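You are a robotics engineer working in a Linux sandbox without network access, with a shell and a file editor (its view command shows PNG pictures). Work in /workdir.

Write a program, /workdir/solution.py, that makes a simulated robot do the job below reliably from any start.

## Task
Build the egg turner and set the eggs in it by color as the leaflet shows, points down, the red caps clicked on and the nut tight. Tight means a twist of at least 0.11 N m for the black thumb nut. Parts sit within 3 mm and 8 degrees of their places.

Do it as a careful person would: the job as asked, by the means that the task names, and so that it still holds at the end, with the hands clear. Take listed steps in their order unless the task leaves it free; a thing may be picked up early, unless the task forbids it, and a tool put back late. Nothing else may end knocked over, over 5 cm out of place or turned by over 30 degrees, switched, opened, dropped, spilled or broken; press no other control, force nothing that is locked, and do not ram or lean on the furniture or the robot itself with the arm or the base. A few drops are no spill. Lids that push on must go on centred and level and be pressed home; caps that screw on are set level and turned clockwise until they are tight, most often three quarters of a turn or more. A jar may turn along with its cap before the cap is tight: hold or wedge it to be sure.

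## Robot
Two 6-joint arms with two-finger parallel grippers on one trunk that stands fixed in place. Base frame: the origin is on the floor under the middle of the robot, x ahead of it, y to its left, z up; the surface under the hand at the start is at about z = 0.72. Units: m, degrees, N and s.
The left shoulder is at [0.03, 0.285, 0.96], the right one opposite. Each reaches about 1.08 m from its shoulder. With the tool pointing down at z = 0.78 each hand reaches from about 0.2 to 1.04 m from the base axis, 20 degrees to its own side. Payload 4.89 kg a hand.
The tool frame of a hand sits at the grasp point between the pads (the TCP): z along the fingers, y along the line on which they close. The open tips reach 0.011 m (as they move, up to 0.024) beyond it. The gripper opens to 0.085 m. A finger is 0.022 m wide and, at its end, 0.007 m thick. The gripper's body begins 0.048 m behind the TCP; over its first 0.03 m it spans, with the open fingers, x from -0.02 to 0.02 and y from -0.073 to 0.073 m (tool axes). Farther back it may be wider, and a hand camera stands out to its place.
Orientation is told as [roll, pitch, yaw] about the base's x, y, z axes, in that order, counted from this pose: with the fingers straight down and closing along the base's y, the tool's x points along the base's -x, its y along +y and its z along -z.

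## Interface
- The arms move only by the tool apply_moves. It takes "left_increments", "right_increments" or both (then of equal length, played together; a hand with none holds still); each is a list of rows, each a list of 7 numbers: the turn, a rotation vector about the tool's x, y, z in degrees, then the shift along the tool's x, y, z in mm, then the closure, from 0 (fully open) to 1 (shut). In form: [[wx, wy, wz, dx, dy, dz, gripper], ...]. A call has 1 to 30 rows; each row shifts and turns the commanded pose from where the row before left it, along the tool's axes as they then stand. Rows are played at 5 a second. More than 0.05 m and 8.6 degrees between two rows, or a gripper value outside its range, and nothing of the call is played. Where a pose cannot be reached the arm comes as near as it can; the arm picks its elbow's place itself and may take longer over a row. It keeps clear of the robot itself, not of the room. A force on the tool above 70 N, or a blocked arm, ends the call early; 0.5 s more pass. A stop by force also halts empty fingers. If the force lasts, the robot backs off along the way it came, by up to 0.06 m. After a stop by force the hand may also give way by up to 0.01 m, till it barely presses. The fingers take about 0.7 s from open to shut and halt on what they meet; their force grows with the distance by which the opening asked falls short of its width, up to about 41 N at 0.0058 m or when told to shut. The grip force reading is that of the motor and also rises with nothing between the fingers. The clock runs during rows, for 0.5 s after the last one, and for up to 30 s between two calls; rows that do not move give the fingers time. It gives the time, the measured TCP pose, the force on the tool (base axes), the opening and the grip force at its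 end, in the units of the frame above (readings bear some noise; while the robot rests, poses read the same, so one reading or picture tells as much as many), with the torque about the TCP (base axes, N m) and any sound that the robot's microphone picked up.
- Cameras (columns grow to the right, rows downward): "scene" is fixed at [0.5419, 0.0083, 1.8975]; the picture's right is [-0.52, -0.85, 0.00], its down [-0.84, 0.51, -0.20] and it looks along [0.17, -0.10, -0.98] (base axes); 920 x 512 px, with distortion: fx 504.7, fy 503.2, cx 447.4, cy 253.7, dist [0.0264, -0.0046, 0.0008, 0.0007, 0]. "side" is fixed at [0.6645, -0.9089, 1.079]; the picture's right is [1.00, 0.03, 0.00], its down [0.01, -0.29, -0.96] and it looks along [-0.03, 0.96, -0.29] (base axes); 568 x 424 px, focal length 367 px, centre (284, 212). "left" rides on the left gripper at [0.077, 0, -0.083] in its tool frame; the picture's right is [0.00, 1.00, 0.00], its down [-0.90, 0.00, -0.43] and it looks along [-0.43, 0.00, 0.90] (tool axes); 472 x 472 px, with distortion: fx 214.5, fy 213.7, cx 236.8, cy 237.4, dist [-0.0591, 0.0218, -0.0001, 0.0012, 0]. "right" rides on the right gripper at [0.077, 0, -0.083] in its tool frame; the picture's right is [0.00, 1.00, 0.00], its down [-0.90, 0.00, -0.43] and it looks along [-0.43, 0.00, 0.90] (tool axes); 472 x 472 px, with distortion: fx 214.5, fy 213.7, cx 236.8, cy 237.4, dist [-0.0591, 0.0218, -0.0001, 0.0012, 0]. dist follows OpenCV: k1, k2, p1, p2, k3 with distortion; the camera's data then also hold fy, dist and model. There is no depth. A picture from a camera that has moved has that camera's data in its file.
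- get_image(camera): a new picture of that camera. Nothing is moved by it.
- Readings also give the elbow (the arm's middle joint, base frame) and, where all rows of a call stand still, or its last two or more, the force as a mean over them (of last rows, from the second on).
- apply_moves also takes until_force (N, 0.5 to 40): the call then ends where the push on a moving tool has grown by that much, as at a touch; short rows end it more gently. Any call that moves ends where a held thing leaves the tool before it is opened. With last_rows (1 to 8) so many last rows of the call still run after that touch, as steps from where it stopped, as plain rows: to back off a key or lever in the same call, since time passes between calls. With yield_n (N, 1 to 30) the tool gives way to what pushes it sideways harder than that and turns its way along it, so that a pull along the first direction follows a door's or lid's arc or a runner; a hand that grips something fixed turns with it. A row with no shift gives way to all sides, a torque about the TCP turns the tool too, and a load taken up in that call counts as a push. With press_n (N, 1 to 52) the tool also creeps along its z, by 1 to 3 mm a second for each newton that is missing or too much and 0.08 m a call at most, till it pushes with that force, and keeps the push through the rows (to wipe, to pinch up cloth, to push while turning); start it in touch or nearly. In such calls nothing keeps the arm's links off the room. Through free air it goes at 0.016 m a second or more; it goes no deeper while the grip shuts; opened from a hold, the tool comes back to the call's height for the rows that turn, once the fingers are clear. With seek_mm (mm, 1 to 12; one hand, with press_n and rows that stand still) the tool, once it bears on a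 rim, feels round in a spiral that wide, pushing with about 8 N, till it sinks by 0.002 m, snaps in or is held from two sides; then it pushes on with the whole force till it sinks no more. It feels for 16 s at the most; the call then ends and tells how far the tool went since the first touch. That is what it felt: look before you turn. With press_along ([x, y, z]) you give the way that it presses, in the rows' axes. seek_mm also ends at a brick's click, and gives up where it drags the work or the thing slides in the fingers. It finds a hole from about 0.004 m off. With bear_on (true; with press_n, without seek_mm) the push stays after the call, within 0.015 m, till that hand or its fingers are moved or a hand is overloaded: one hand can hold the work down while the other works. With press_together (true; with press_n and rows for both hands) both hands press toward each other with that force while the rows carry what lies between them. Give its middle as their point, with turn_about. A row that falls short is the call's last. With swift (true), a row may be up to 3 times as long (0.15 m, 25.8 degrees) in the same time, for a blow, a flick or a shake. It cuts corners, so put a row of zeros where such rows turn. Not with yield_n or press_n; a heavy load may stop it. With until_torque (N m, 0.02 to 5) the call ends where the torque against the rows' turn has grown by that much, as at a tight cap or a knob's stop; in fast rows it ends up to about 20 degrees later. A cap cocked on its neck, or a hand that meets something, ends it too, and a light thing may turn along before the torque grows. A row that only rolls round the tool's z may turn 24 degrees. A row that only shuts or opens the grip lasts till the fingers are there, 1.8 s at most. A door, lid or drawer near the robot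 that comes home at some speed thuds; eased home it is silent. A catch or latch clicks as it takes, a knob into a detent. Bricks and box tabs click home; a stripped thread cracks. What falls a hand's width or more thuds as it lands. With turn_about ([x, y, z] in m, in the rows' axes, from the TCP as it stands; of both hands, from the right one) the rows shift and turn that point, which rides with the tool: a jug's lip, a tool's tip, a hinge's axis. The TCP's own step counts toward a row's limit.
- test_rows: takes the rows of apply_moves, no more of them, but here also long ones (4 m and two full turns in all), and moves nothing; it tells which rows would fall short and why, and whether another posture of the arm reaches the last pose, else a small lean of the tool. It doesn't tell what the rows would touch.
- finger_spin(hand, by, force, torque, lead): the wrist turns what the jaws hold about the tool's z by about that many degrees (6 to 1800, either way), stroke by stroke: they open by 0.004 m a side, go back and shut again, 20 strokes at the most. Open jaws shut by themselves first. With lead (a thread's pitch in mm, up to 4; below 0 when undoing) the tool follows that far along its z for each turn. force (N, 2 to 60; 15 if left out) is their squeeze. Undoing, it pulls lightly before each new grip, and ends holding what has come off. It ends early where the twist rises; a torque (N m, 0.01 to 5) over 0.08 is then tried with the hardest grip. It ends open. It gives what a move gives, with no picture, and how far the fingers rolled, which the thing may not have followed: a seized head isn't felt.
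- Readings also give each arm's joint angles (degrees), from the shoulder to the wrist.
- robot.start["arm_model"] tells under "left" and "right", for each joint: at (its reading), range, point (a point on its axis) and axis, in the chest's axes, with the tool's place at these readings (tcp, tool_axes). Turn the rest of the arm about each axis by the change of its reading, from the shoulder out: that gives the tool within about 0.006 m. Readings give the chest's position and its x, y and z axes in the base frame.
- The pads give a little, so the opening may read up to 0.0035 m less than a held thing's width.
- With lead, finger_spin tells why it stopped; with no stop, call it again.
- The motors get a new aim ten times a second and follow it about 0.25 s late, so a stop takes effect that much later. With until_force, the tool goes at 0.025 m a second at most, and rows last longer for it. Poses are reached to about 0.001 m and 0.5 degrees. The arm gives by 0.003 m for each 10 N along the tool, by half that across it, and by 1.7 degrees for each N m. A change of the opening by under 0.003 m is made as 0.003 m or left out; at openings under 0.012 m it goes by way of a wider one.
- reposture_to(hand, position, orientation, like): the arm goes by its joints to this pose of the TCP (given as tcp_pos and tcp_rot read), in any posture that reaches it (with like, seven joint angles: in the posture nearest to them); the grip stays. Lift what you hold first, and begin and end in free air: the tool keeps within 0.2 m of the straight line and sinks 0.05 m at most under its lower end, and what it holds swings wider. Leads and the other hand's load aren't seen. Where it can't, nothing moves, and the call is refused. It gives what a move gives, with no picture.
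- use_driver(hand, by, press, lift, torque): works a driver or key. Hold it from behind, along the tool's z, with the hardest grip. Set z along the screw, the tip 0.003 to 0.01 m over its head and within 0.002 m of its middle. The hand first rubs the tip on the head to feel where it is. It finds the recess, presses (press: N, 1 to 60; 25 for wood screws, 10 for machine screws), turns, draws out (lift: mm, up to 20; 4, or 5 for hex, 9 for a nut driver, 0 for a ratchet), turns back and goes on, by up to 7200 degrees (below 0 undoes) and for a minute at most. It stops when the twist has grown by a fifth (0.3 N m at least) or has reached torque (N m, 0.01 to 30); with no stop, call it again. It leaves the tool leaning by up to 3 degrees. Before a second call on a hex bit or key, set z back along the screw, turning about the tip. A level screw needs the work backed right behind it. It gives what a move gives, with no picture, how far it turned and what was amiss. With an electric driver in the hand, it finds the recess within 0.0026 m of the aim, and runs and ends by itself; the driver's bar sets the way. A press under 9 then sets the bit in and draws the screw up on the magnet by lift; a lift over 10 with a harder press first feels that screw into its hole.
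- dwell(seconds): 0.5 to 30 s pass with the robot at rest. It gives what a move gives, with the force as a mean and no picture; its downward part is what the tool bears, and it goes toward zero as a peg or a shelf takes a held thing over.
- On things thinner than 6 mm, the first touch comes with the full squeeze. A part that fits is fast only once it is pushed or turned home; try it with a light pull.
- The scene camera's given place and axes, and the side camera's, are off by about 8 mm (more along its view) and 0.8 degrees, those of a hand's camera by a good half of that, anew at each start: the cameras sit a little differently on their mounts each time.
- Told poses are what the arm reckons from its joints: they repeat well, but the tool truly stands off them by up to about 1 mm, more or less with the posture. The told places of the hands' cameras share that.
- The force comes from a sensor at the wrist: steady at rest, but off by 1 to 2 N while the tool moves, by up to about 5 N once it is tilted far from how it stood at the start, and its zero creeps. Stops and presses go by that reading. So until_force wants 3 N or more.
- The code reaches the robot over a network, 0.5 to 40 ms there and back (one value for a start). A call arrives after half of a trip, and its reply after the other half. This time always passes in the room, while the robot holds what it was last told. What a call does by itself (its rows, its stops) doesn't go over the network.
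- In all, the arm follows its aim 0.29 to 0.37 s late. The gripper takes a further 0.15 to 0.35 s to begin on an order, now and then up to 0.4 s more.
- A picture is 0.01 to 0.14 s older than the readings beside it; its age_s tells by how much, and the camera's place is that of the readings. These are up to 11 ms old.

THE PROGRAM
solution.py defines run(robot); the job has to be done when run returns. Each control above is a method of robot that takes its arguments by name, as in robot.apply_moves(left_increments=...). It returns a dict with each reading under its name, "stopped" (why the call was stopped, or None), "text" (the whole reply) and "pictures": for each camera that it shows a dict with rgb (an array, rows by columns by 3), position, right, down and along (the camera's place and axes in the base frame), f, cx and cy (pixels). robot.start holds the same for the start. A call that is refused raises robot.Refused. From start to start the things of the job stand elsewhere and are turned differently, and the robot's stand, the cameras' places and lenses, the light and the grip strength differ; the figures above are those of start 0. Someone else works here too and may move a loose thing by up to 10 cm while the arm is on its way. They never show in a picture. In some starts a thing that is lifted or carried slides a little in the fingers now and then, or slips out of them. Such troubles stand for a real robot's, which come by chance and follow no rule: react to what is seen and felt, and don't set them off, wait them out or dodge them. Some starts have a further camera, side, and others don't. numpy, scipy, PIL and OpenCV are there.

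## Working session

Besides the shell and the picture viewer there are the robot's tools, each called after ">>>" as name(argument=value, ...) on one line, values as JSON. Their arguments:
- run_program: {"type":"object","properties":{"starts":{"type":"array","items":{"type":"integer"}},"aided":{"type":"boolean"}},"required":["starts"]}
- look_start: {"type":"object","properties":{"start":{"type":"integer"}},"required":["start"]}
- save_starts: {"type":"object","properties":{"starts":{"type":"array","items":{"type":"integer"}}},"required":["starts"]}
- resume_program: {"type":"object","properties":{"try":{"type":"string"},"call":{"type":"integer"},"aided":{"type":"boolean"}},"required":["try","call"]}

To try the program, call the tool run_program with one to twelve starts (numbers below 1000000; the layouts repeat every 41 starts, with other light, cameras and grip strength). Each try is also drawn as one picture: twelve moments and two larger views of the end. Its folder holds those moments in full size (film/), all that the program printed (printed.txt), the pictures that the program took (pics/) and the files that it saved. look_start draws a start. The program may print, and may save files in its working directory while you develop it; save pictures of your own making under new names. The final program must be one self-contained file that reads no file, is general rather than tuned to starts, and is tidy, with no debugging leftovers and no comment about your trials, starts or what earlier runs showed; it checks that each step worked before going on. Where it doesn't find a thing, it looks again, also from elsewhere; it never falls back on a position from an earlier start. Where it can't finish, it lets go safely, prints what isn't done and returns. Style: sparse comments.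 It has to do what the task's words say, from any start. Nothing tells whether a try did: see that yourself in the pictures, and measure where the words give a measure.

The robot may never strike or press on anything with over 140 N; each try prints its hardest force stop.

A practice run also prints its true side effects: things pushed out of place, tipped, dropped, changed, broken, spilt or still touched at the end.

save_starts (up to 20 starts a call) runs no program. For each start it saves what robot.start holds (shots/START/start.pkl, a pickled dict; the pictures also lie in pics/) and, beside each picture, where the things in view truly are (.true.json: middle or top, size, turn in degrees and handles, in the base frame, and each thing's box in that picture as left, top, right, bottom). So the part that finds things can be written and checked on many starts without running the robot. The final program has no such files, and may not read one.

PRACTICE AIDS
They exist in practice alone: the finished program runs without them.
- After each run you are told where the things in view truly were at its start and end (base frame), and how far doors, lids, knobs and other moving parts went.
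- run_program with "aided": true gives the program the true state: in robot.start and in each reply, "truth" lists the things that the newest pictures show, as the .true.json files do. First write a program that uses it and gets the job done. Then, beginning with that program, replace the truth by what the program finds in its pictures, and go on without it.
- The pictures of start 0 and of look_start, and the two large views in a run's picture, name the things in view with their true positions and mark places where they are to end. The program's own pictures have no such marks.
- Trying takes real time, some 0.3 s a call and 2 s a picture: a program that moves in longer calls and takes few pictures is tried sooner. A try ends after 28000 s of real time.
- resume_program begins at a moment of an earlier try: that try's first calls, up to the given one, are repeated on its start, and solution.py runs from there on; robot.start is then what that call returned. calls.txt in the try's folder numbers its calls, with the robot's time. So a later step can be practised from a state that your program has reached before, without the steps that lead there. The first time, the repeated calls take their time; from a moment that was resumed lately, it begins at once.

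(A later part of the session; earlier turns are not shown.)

```bash
cd /workdir; cat > stats2.py <<'E'
import json,glob,pickle,numpy as np,collections
for s in range(40):
    th={}
    for f in glob.glob(f'shots/{s}/pics/*.true.json'):
        for t in json.load(open(f))['things']:
            th[(t['name'],tuple(t['centre']))]=t
    fr=[t for t in th.values() if 'frame' in t['name']]
    print(s,[(t['centre'][:2],t['yaw']) for t in fr],[(t['name'][:2],t['centre'][2],t['tilt']) for t in th.values() if 'setting' in t['name'] and t['tilt']], sum(1 for t in th.values() if 'setting' in t['name'] and t['centre'][2]>0.755))
E
python3 stats2.py; python3 -c "
from PIL import Image
im=Image.open('shots/1/pics/000_scene.png').crop((260,40,720,340)).resize((1840,1200),Image.LANCZOS);im.save('/tmp/a.png')"
```

```text
0 [] [] 3
1 [] [('wh', 0.741, 81)] 3
2 [([0.79, 0.1], -90.0)] [('bl', 0.742, 97)] 4
3 [] [('bl', 0.741, 86)] 1
4 [([0.79, 0.0], -90.0)] [('bl', 0.741, 73), ('bl', 0.741, 84)] 2
5 [([0.69, 0.1], -90.0)] [] 3
6 [] [('br', 0.741, 74)] 3
7 [] [('wh', 0.741, 82)] 3
8 [] [] 4
9 [([0.79, 0.1], -90.0)] [] 5
10 [([0.69, 0.1], -90.0)] [('bl', 0.742, 62)] 2
11 [([0.69, 0.1], -90.0)] [] 4
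12 [([0.69, 0.1], -90.0)] [] 3
13 [([0.69, 0.05], -90.0)] [('br', 0.741, 80)] 2
14 [([0.74, 0.1], -90.0)] [('wh', 0.754, 39)] 3
15 [] [] 5
16 [([0.79, 0.1], -90.0)] [('bl', 0.741, 74)] 3
17 [([0.84, 0.05], -90.0)] [] 3
18 [([0.69, 0.1], -90.0)] [] 4
19 [] [('wh', 0.741, 74)] 3
20 [([0.64, 0.25], -90.0)] [] 3
21 [] [('wh', 0.741, 84)] 2
22 [] [('bl', 0.741, 82)] 3
23 [] [] 4
24 [([0.64, 0.35], -90.0)] [] 3
25 [] [('br', 0.744, 113), ('wh', 0.741, 83)] 2
26 [] [('br', 0.741, 84)] 3
27 [] [] 3
28 [([0.64, 0.35], -90.0)] [] 1
29 [([0.74, 0.1], -90.0)] [('br', 0.741, 82)] 4
30 [([0.79, 0.1], -90.0)] [] 4
31 [] [('bl', 0.742, 63)] 1
32 [] [('br', 0.741, 81)] 3
33 [([0.79, 0.1], -90.0)] [] 3
34 [([0.69, 0.15], -90.0)] [] 3
35 [] [] 4
36 [] [] 3
37 [] [('br', 0.742, 96)] 3
38 [([0.79, 0.1], -90.0)] [] 3
39 [] [('bl', 0.742, 104)] 2
```

View /tmp/a.png

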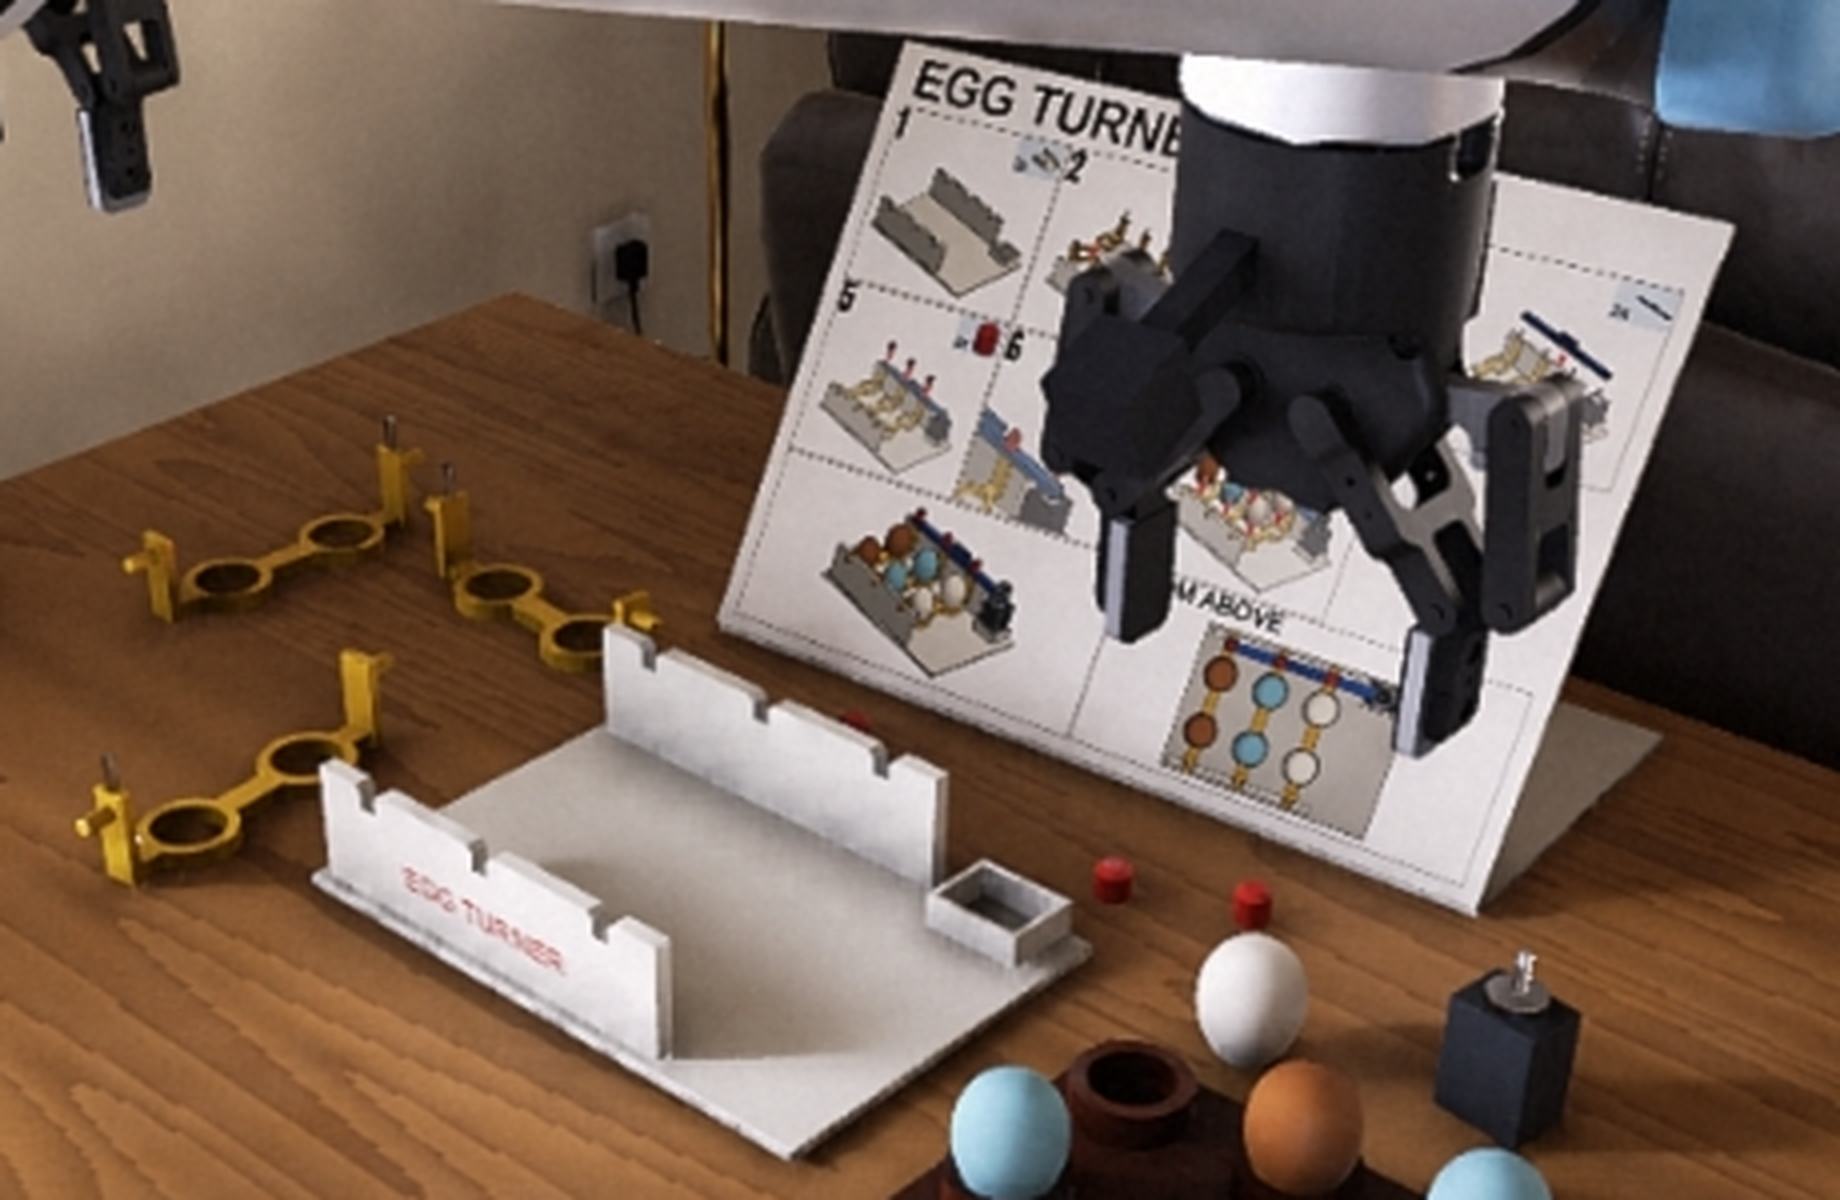

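```bash
cd /workdir; mkdir -p dev; cat > dev/lib0.py <<'E'
import numpy as np, cv2, pickle, time
from scipy.spatial.transform import Rotation as Rot
R0 = np.diag([-1.0, 1.0, -1.0])
def rpy(r,p,y): return Rot.from_euler('xyz',[r,p,y],degrees=True).as_matrix() @ R0
class Arm:
    def __init__(s,robot,side):
        s.robot,s.side=robot,side; s.grip=0.0; s.read(robot.start)
    def read(s,r):
        s.last=r
        s.p=np.array(r[s.side+'_tcp_pos']); s.R=rpy(*r[s.side+'_tcp_rot'])
    def rows(s,p,R,step=0.04,turn=8.0,grip=None):
        d=np.array(p)-s.p; w=Rot.from_matrix(s.R.T@R).as_rotvec()
        n=int(max(1,np.ceil(np.linalg.norm(d)/step),np.ceil(np.degrees(np.linalg.norm(w))/turn)))
        out=[]
        if grip is not None: s.grip=grip
        for i in range(n):
            Ri=s.R@Rot.from_rotvec(w*i/n).as_matrix()
            out.append([*np.degrees(w/n).tolist(),*(Ri.T@d/n*1000).tolist(),s.grip])
        return out
    def play(s,rows,**k):
        for i in range(0,len(rows),30):
            r=s.robot.apply_moves(**{s.side+'_increments':rows[i:i+30]},**k); s.read(r)
            if r['stopped']: print('stopped',r['stopped']); break
        return r
    def go(s,p,R=None,step=0.04,turn=8.0,grip=None,**k):
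        R=s.R if R is None else R
        r=s.play(s.rows(p,R,step,turn,grip),**k)
        print('go',s.side,np.round(p,4),'err',np.round((s.p-p)*1000,1),np.round(np.degrees(Rot.from_matrix(s.R@R.T).as_rotvec()),1),r[s.side+'_ft_force'],r[s.side+'_joint angles'],r['time_s'])
        return r
E
cat > dev/ex1.py <<'E'
def run(robot):
    L,Rr=Arm(robot,'left'),Arm(robot,'right')
    log=[]
    def shot(a):
        t=time.time(); r=robot.get_image(camera=a.side); log.append(r); print('shot',len(log),time.time()-t)
    r=L.go([0.55,0.3,1.05]); print(r.keys(), r['text'], r.get('pictures',{}).keys())
    Rr.go([0.75,-0.05,1.0],rpy(0,-30,0)); shot(Rr); print(log[-1].keys(),log[-1]['text'])
    Rr.go([0.90,0.0,1.02],rpy(0,-30,0)); shot(Rr)
    Rr.go([0.96,0.08,0.99],rpy(0,-30,0)); shot(Rr)
    Rr.go([0.96,-0.06,0.99],rpy(0,-30,0)); shot(Rr)
    Rr.go([0.94,-0.06,0.90],rpy(0,-30,0)); shot(Rr)
    Rr.go([0.94,0.08,0.90],rpy(0,-30,0)); shot(Rr)
    Rr.go([0.80,0.0,0.90],rpy(0,0,0)); shot(Rr)
    Rr.go([0.80,-0.3,0.90],rpy(0,0,0)); shot(Rr)
    L.go([0.78,0.26,0.88],rpy(0,0,0)); shot(L)
    L.go([0.92,0.40,0.82],rpy(0,0,0)); shot(L)
    pickle.dump(log,open('log.pkl','wb'))
E
cat dev/lib0.py dev/ex1.py > solution.py
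```

```text
(no output)
```

>>> run_program(starts=[0], aided=true)

```text
start 0: the program ran to its end; ended at 20 s after 21 calls; force stops 0; side effects: none; picture: runs/003_start0/film.png
truly, at the start (base frame, m): yellow egg cradle middle [0.742, 0.21, 0.752], turned -94.0 degrees; yellow egg cradle middle [0.818, 0.305, 0.752], turned -86.0 degrees; yellow egg cradle middle [0.726, 0.503, 0.752], turned -79.0 degrees; turner motor middle [1.02, -0.289, 0.758], turned 98.0 degrees; blue link bar middle [0.922, 0.406, 0.731], turned -167.0 degrees; brown setting egg middle [0.803, -0.295, 0.758], turned -90.0 degrees; brown setting egg middle [0.52, -0.302, 0.748], turned 93.0 degrees; blue setting egg middle [0.728, -0.22, 0.758], turned -90.0 degrees; blue setting egg middle [0.803, -0.37, 0.758], turned -90.0 degrees; white setting egg middle [0.868, -0.268, 0.748], turned 109.0 degrees; white setting egg middle [0.575, -0.201, 0.748], turned -72.0 degrees; red pin cap middle [0.96, -0.019, 0.728], turned 59.0 degrees; red pin cap middle [0.926, -0.107, 0.728], turned -85.0 degrees; red pin cap middle [0.947, -0.164, 0.728], turned 133.0 degrees; black thumb nut middle [0.883, -0.374, 0.727], turned 156.0 degrees; six-cup egg board middle [0.765, -0.295, 0.732], turned -90.0 degrees
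truly, at the end (base frame, m): yellow egg cradle middle [0.742, 0.21, 0.752], turned -94.0 degrees; yellow egg cradle middle [0.818, 0.305, 0.752], turned -86.0 degrees; yellow egg cradle middle [0.726, 0.503, 0.752], turned -79.0 degrees; turner motor middle [1.02, -0.289, 0.758], turned 98.0 degrees; blue link bar middle [0.922, 0.406, 0.731], turned -167.0 degrees; brown setting egg middle [0.803, -0.295, 0.758], turned -90.0 degrees; brown setting egg middle [0.52, -0.302, 0.748], turned 93.0 degrees; blue setting egg middle [0.728, -0.22, 0.758], turned -90.0 degrees; blue setting egg middle [0.803, -0.37, 0.758], turned -90.0 degrees; white setting egg middle [0.868, -0.268, 0.748], turned 109.0 degrees; white setting egg middle [0.575, -0.201, 0.748], turned -72.0 degrees; red pin cap middle [0.96, -0.019, 0.728], turned 59.0 degrees; red pin cap middle [0.926, -0.107, 0.728], turned -85.0 degrees; red pin cap middle [0.947, -0.164, 0.728], turned 133.0 degrees; black thumb nut middle [0.883, -0.374, 0.727], turned 156.0 degrees; six-cup egg board middle [0.765, -0.295, 0.732], turned -90.0 degrees
les', 'right_elbow', "left joints allow a turn about the tool's z of", 'chest position', 'chest axes', 'truth', 'pictures']) time_s: 1.5
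left_tcp_pos: [0.5496, 0.2998, 1.0499]
left_tcp_rot: [-0.1, 0.0, 0.0]
left_ft_force: [0.9, 0.4, 0.0]
left_torque: [-0.05, 0.11, -0.01]
left_opening: 0.0853
left_finger_force: 0.2
left_joint angles: [-1.7, 0.7, 0.0, 103.0, 103.7, 89.9, -1.7]
left_elbow: [0.065, 0.4131, 1.3848]
right_tcp_pos: [0.5787, -0.3713, 0.9981]
right_tcp_rot: [0.0, 0.1, 0.0]
right_ft_force: [0.2, 0.1, 0.1]
right_torque: [-0.01, 0.02, 0.0]
right_opening: 0.0853
right_finger_force: 0.1
right_joint angles: [-9.5, 5.2, 0.0, 106.2, 111.3, 90.0, -9.5]
right_elbow: [0.0989, -0.4189, 1.3831]
left joints allow a turn about the tool's z of: [170.0, -170.0]
chest position: [0.0001, 0.0001, 0.9599]
chest axes: [[1.0, 0.0001, 0.0], [-0.0001, 1.0, 0.0], [0.0, 0.0, 1.0]] dict_keys([])
go right [ 0.75 -0.05  1.  ] err [-0.3 -0.4  0.1] [-0.2  0.3 -0.2] [-0.6, 0.6, 0.6] [21.7, 31.2, 0.0, 82.9, 141.9, 100.8, 19.2] 4.2
shot 1 0.9321084022521973
dict_keys(['stopped', 'text', 'taken', 'truth', 'pictures']) taken
go right [0.9  0.   1.02] err [-0.3 -0.1  0.7] [ 0.  -0.2  0.3] [-0.6, 0.9, 0.0] [21.0, 53.5, 0.0, 40.9, 123.1, 100.3, 18.1] 5.8
shot 2 0.9638631343841553
go right [0.96 0.08 0.99] err [-22.6 -29.6  10.5] [-0.  -0.3 -0.2] [-0.7, 0.7, 0.3] [23.3, 74.2, 0.0, 3.1, 105.6, 101.6, 20.5] 6.9
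shot 3 0.6437385082244873
go right [ 0.96 -0.06  0.99] err [0.7 0.3 0.7] [ 0.3 -0.1  0.3] [-0.7, 1.3, 0.5] [15.8, 60.2, 0.0, 32.8, 122.2, 97.5, 13.6] 8.4
shot 4 0.6668961048126221
go right [ 0.94 -0.06  0.9 ] err [-0.2  0.3 -0.8] [-0.1  0.  -0.1] [-1.0, 1.2, 0.4] [16.3, 59.7, 0.0, 47.1, 135.8, 98.2, 14.3] 10.0
shot 5 0.6383492946624756
go right [0.94 0.08 0.9 ] err [-1.4  0.2  0.1] [-0.1  0.  -0.1] [-0.7, 0.6, 0.5] [25.0, 80.3, 0.0, 5.0, 112.9, 102.3, 22.0] 11.6
shot 6 0.9914958477020264
go right [0.8 0.  0.9] err [ 1.3 -1.2  0.1] [0.2 0.  0.3] [0.7, 0.0, -0.6] [20.4, 56.0, 0.0, 42.1, 98.2, 89.8, 20.1] 13.5
shot 7 0.6830852031707764
go right [ 0.8 -0.3  0.9] err [-1.   0.7  0.2] [ 0.1  0.2 -0.2] [-0.1, 0.1, -0.1] [-1.1, 39.9, 0.0, 71.5, 111.2, 89.9, -0.9] 15.8
shot 8 0.7242610454559326
go left [0.78 0.26 0.88] err [-0.3  0.2  0.2] [0.  0.2 0. ] [-0.5, 0.4, 0.3] [2.1, 39.5, 0.0, 75.5, 114.8, 90.0, 2.0] 18.1
shot 9 1.0726428031921387
go left [0.92 0.4  0.82] err [ 0.7 -0.5  0.9] [-0.1  0.1  0. ] [0.0, 0.6, 0.1] [-7.6, 61.2, 0.0, 43.8, 104.9, 90.0, -7.6] 20.1
shot 10 0.6372497081756592
```

```bash
cd /workdir; ls -R runs/003_start0; cat runs/003_start0/calls.txt | head -30; cat > dev/mont.py <<'E'
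import sys
from PIL import Image, ImageDraw
import os
def mont(files,out,cols=3,scale=1.0):
    ims=[Image.open(f).convert('RGB') for f in files]
    w=int(max(i.width for i in ims)*scale);h=int(max(i.height for i in ims)*scale)
    rows=(len(ims)+cols-1)//cols
    M=Image.new('RGB',(w*cols,h*rows))
    for k,(i,f) in enumerate(zip(ims,files)):
        i=i.resize((int(i.width*scale),int(i.height*scale)),Image.LANCZOS)
        ImageDraw.Draw(i).text((3,3),os.path.basename(f),fill=(0,255,0))
        M.paste(i,((k%cols)*w,(k//cols)*h))
    M.save(out)
if __name__=='__main__':
    mont(sys.argv[4:],sys.argv[1],int(sys.argv[2]),float(sys.argv[3]))
E
python3 dev/mont.py /tmp/a.png 3 1.3 $(ls runs/003_start0/pics/*.png | grep -v 000_ | head -6)
```

```text
runs/003_start0:
calls.txt
film
film.png
log.pkl
pics
printed.txt
solution.py

runs/003_start0/film:
00_0s.png
01_0s.png
02_6s.png
03_6s.png
04_6s.png
05_12s.png
06_12s.png
07_18s.png
08_18s.png
09_18s.png
10_20s.png
11_20s.png

runs/003_start0/pics:
000_left.json
000_left.png
000_right.json
000_right.png
000_scene.json
000_scene.png
000_side.json
000_side.png
003_right.json
003_right.png
006_right.json
006_right.png
008_right.json
008_right.png
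010_right.json
010_right.png
012_right.json
012_right.png
015_right.json
015_right.png
017_right.json
017_right.png
019_right.json
019_right.png
022_left.json
022_left.png
024_left.json
024_left.png
1 1.5 s apply_moves
2 4.2 s apply_moves
3 4.2 s get_image
4 5.8 s apply_moves
5 5.8 s get_image
6 6.9 s apply_moves
7 6.9 s get_image
8 8.4 s apply_moves
9 8.4 s get_image
10 10.0 s apply_moves
11 10.0 s get_image
12 11.6 s apply_moves
13 11.6 s get_image
14 13.5 s apply_moves
15 13.5 s get_image
16 15.8 s apply_moves
17 15.8 s get_image
18 18.1 s apply_moves
19 18.2 s get_image
20 20.1 s apply_moves
21 20.1 s get_image
```

View /tmp/a.png

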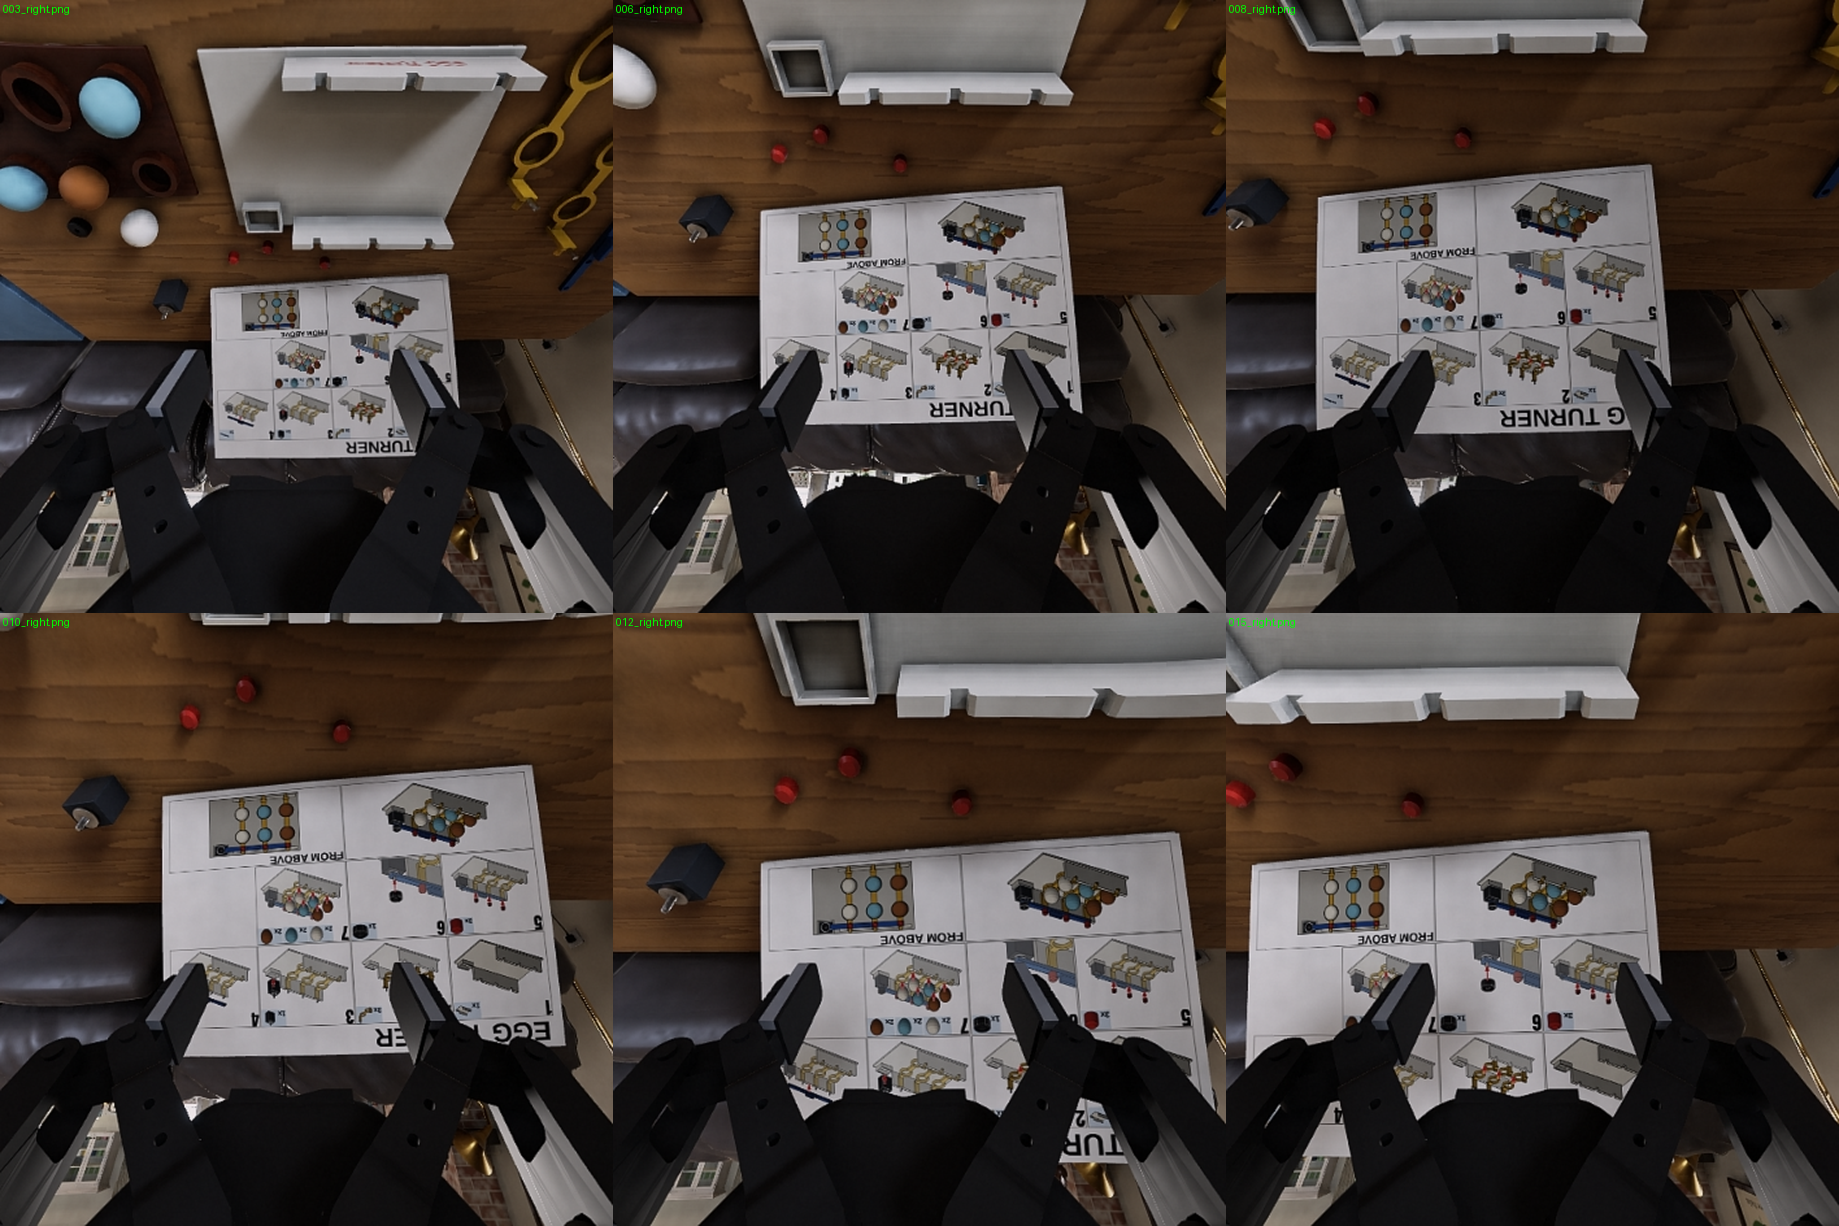

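```bash
cd /workdir; python3 dev/mont.py /tmp/a.png 2 1.9 $(ls runs/003_start0/pics/*.png | grep -v 000_ | tail -4); python3 -c "
from PIL import Image
im=Image.open('runs/003_start0/pics/010_right.png').rotate(180).crop((25,120,360,365)).resize((1675,1225),Image.LANCZOS);im.save('/tmp/b.png')"
```

```text
(no output)
```

View /tmp/a.png

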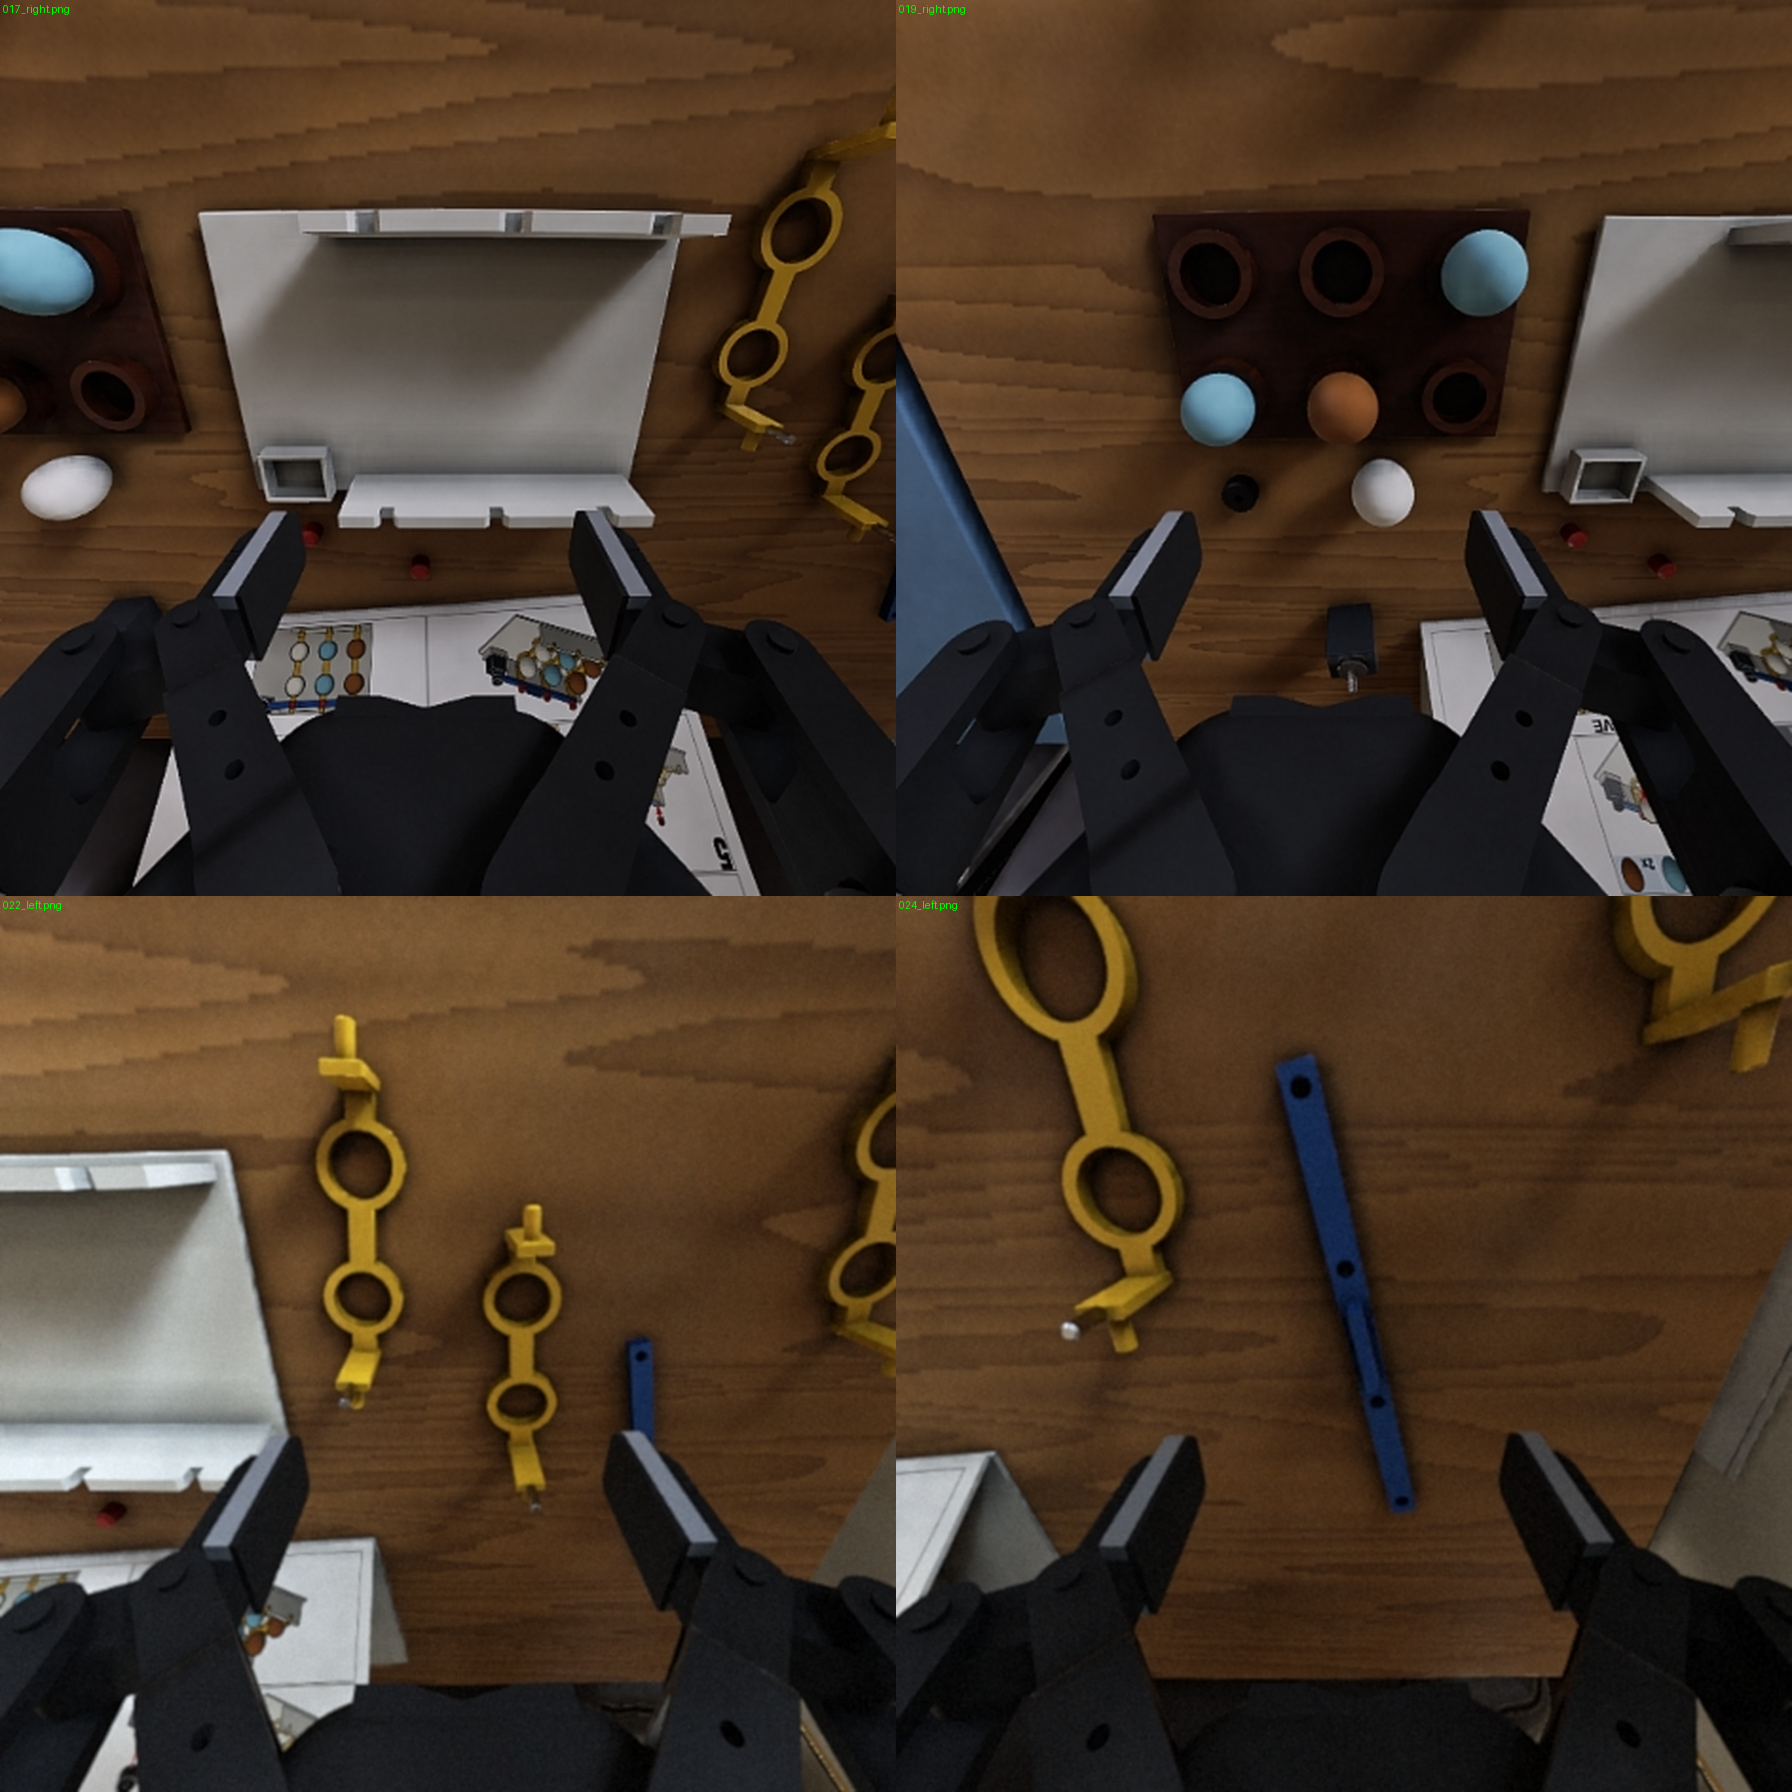

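View /tmp/b.png

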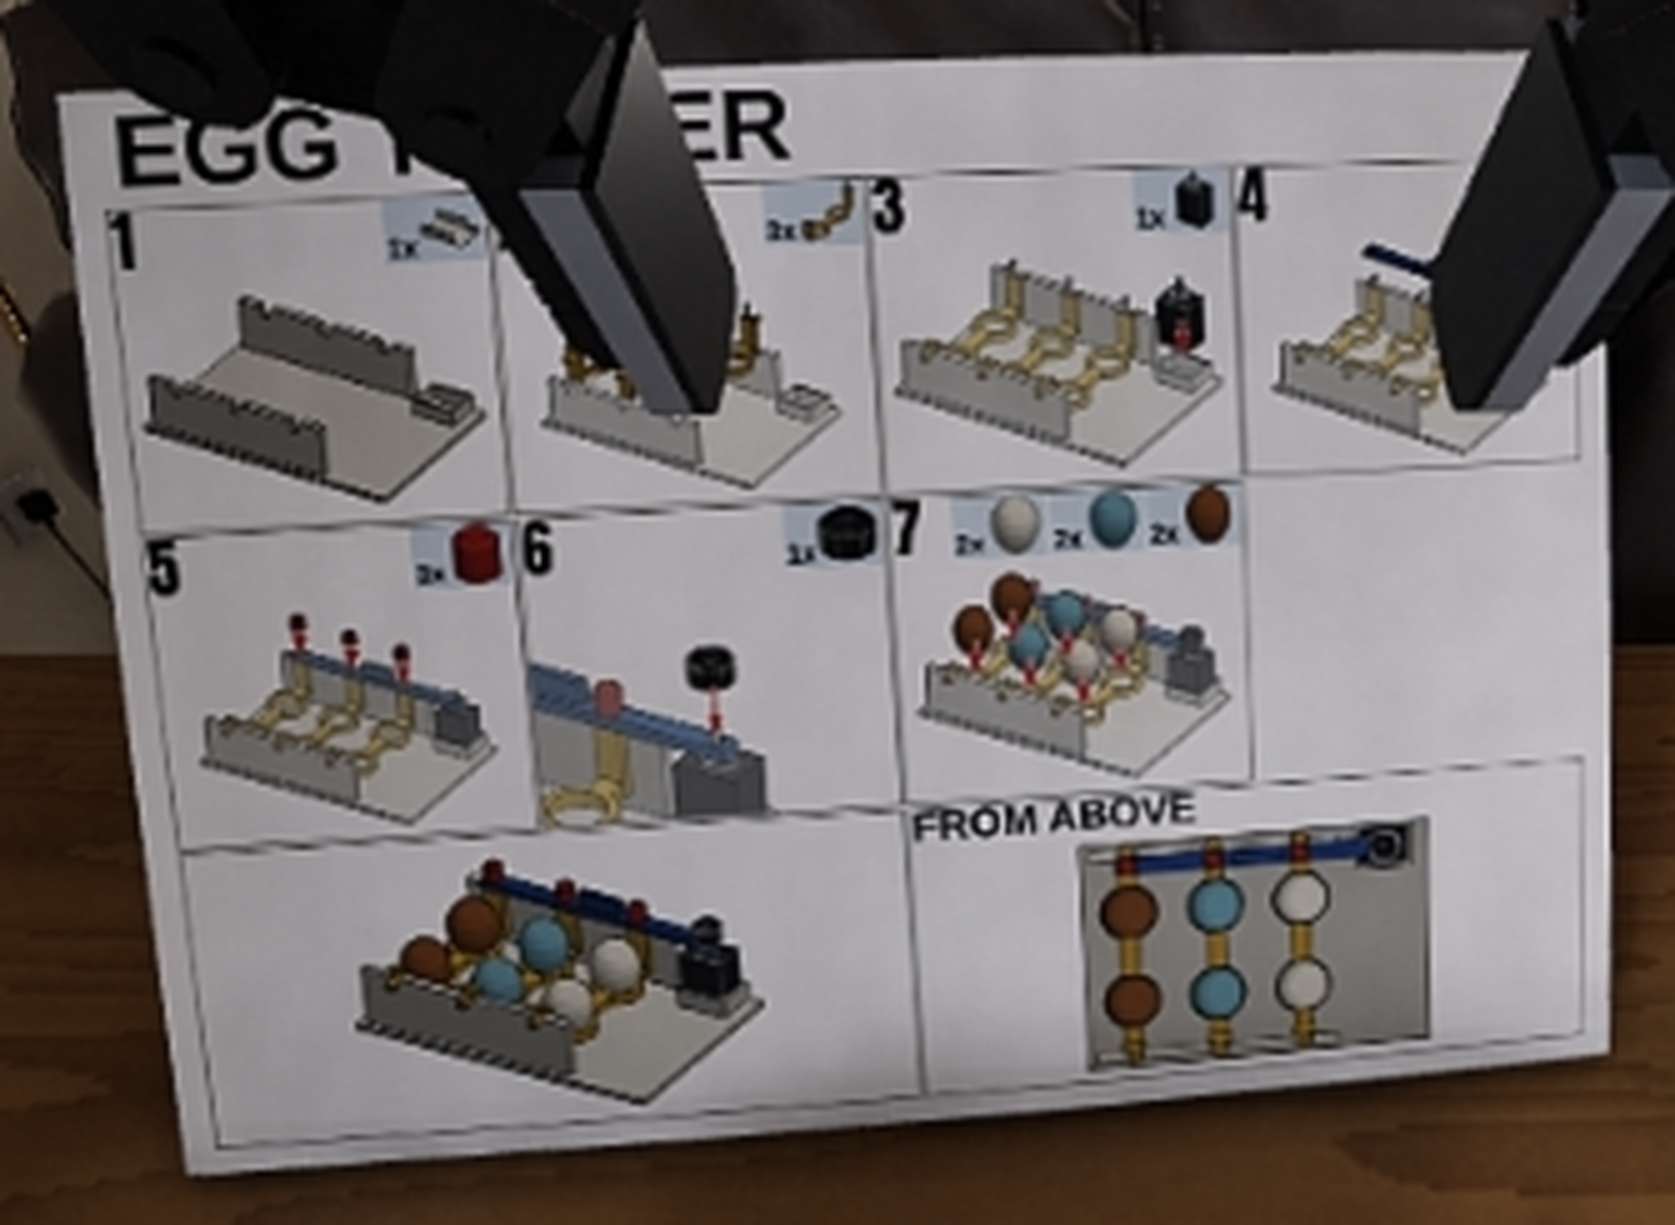

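```bash
cd /workdir; python3 dev/mont.py /tmp/a.png 2 1.0 $(for s in 14 25 32 39 17 28; do echo shots/$s/pics/000_scene.png; done)
```

```text
(no output)
```

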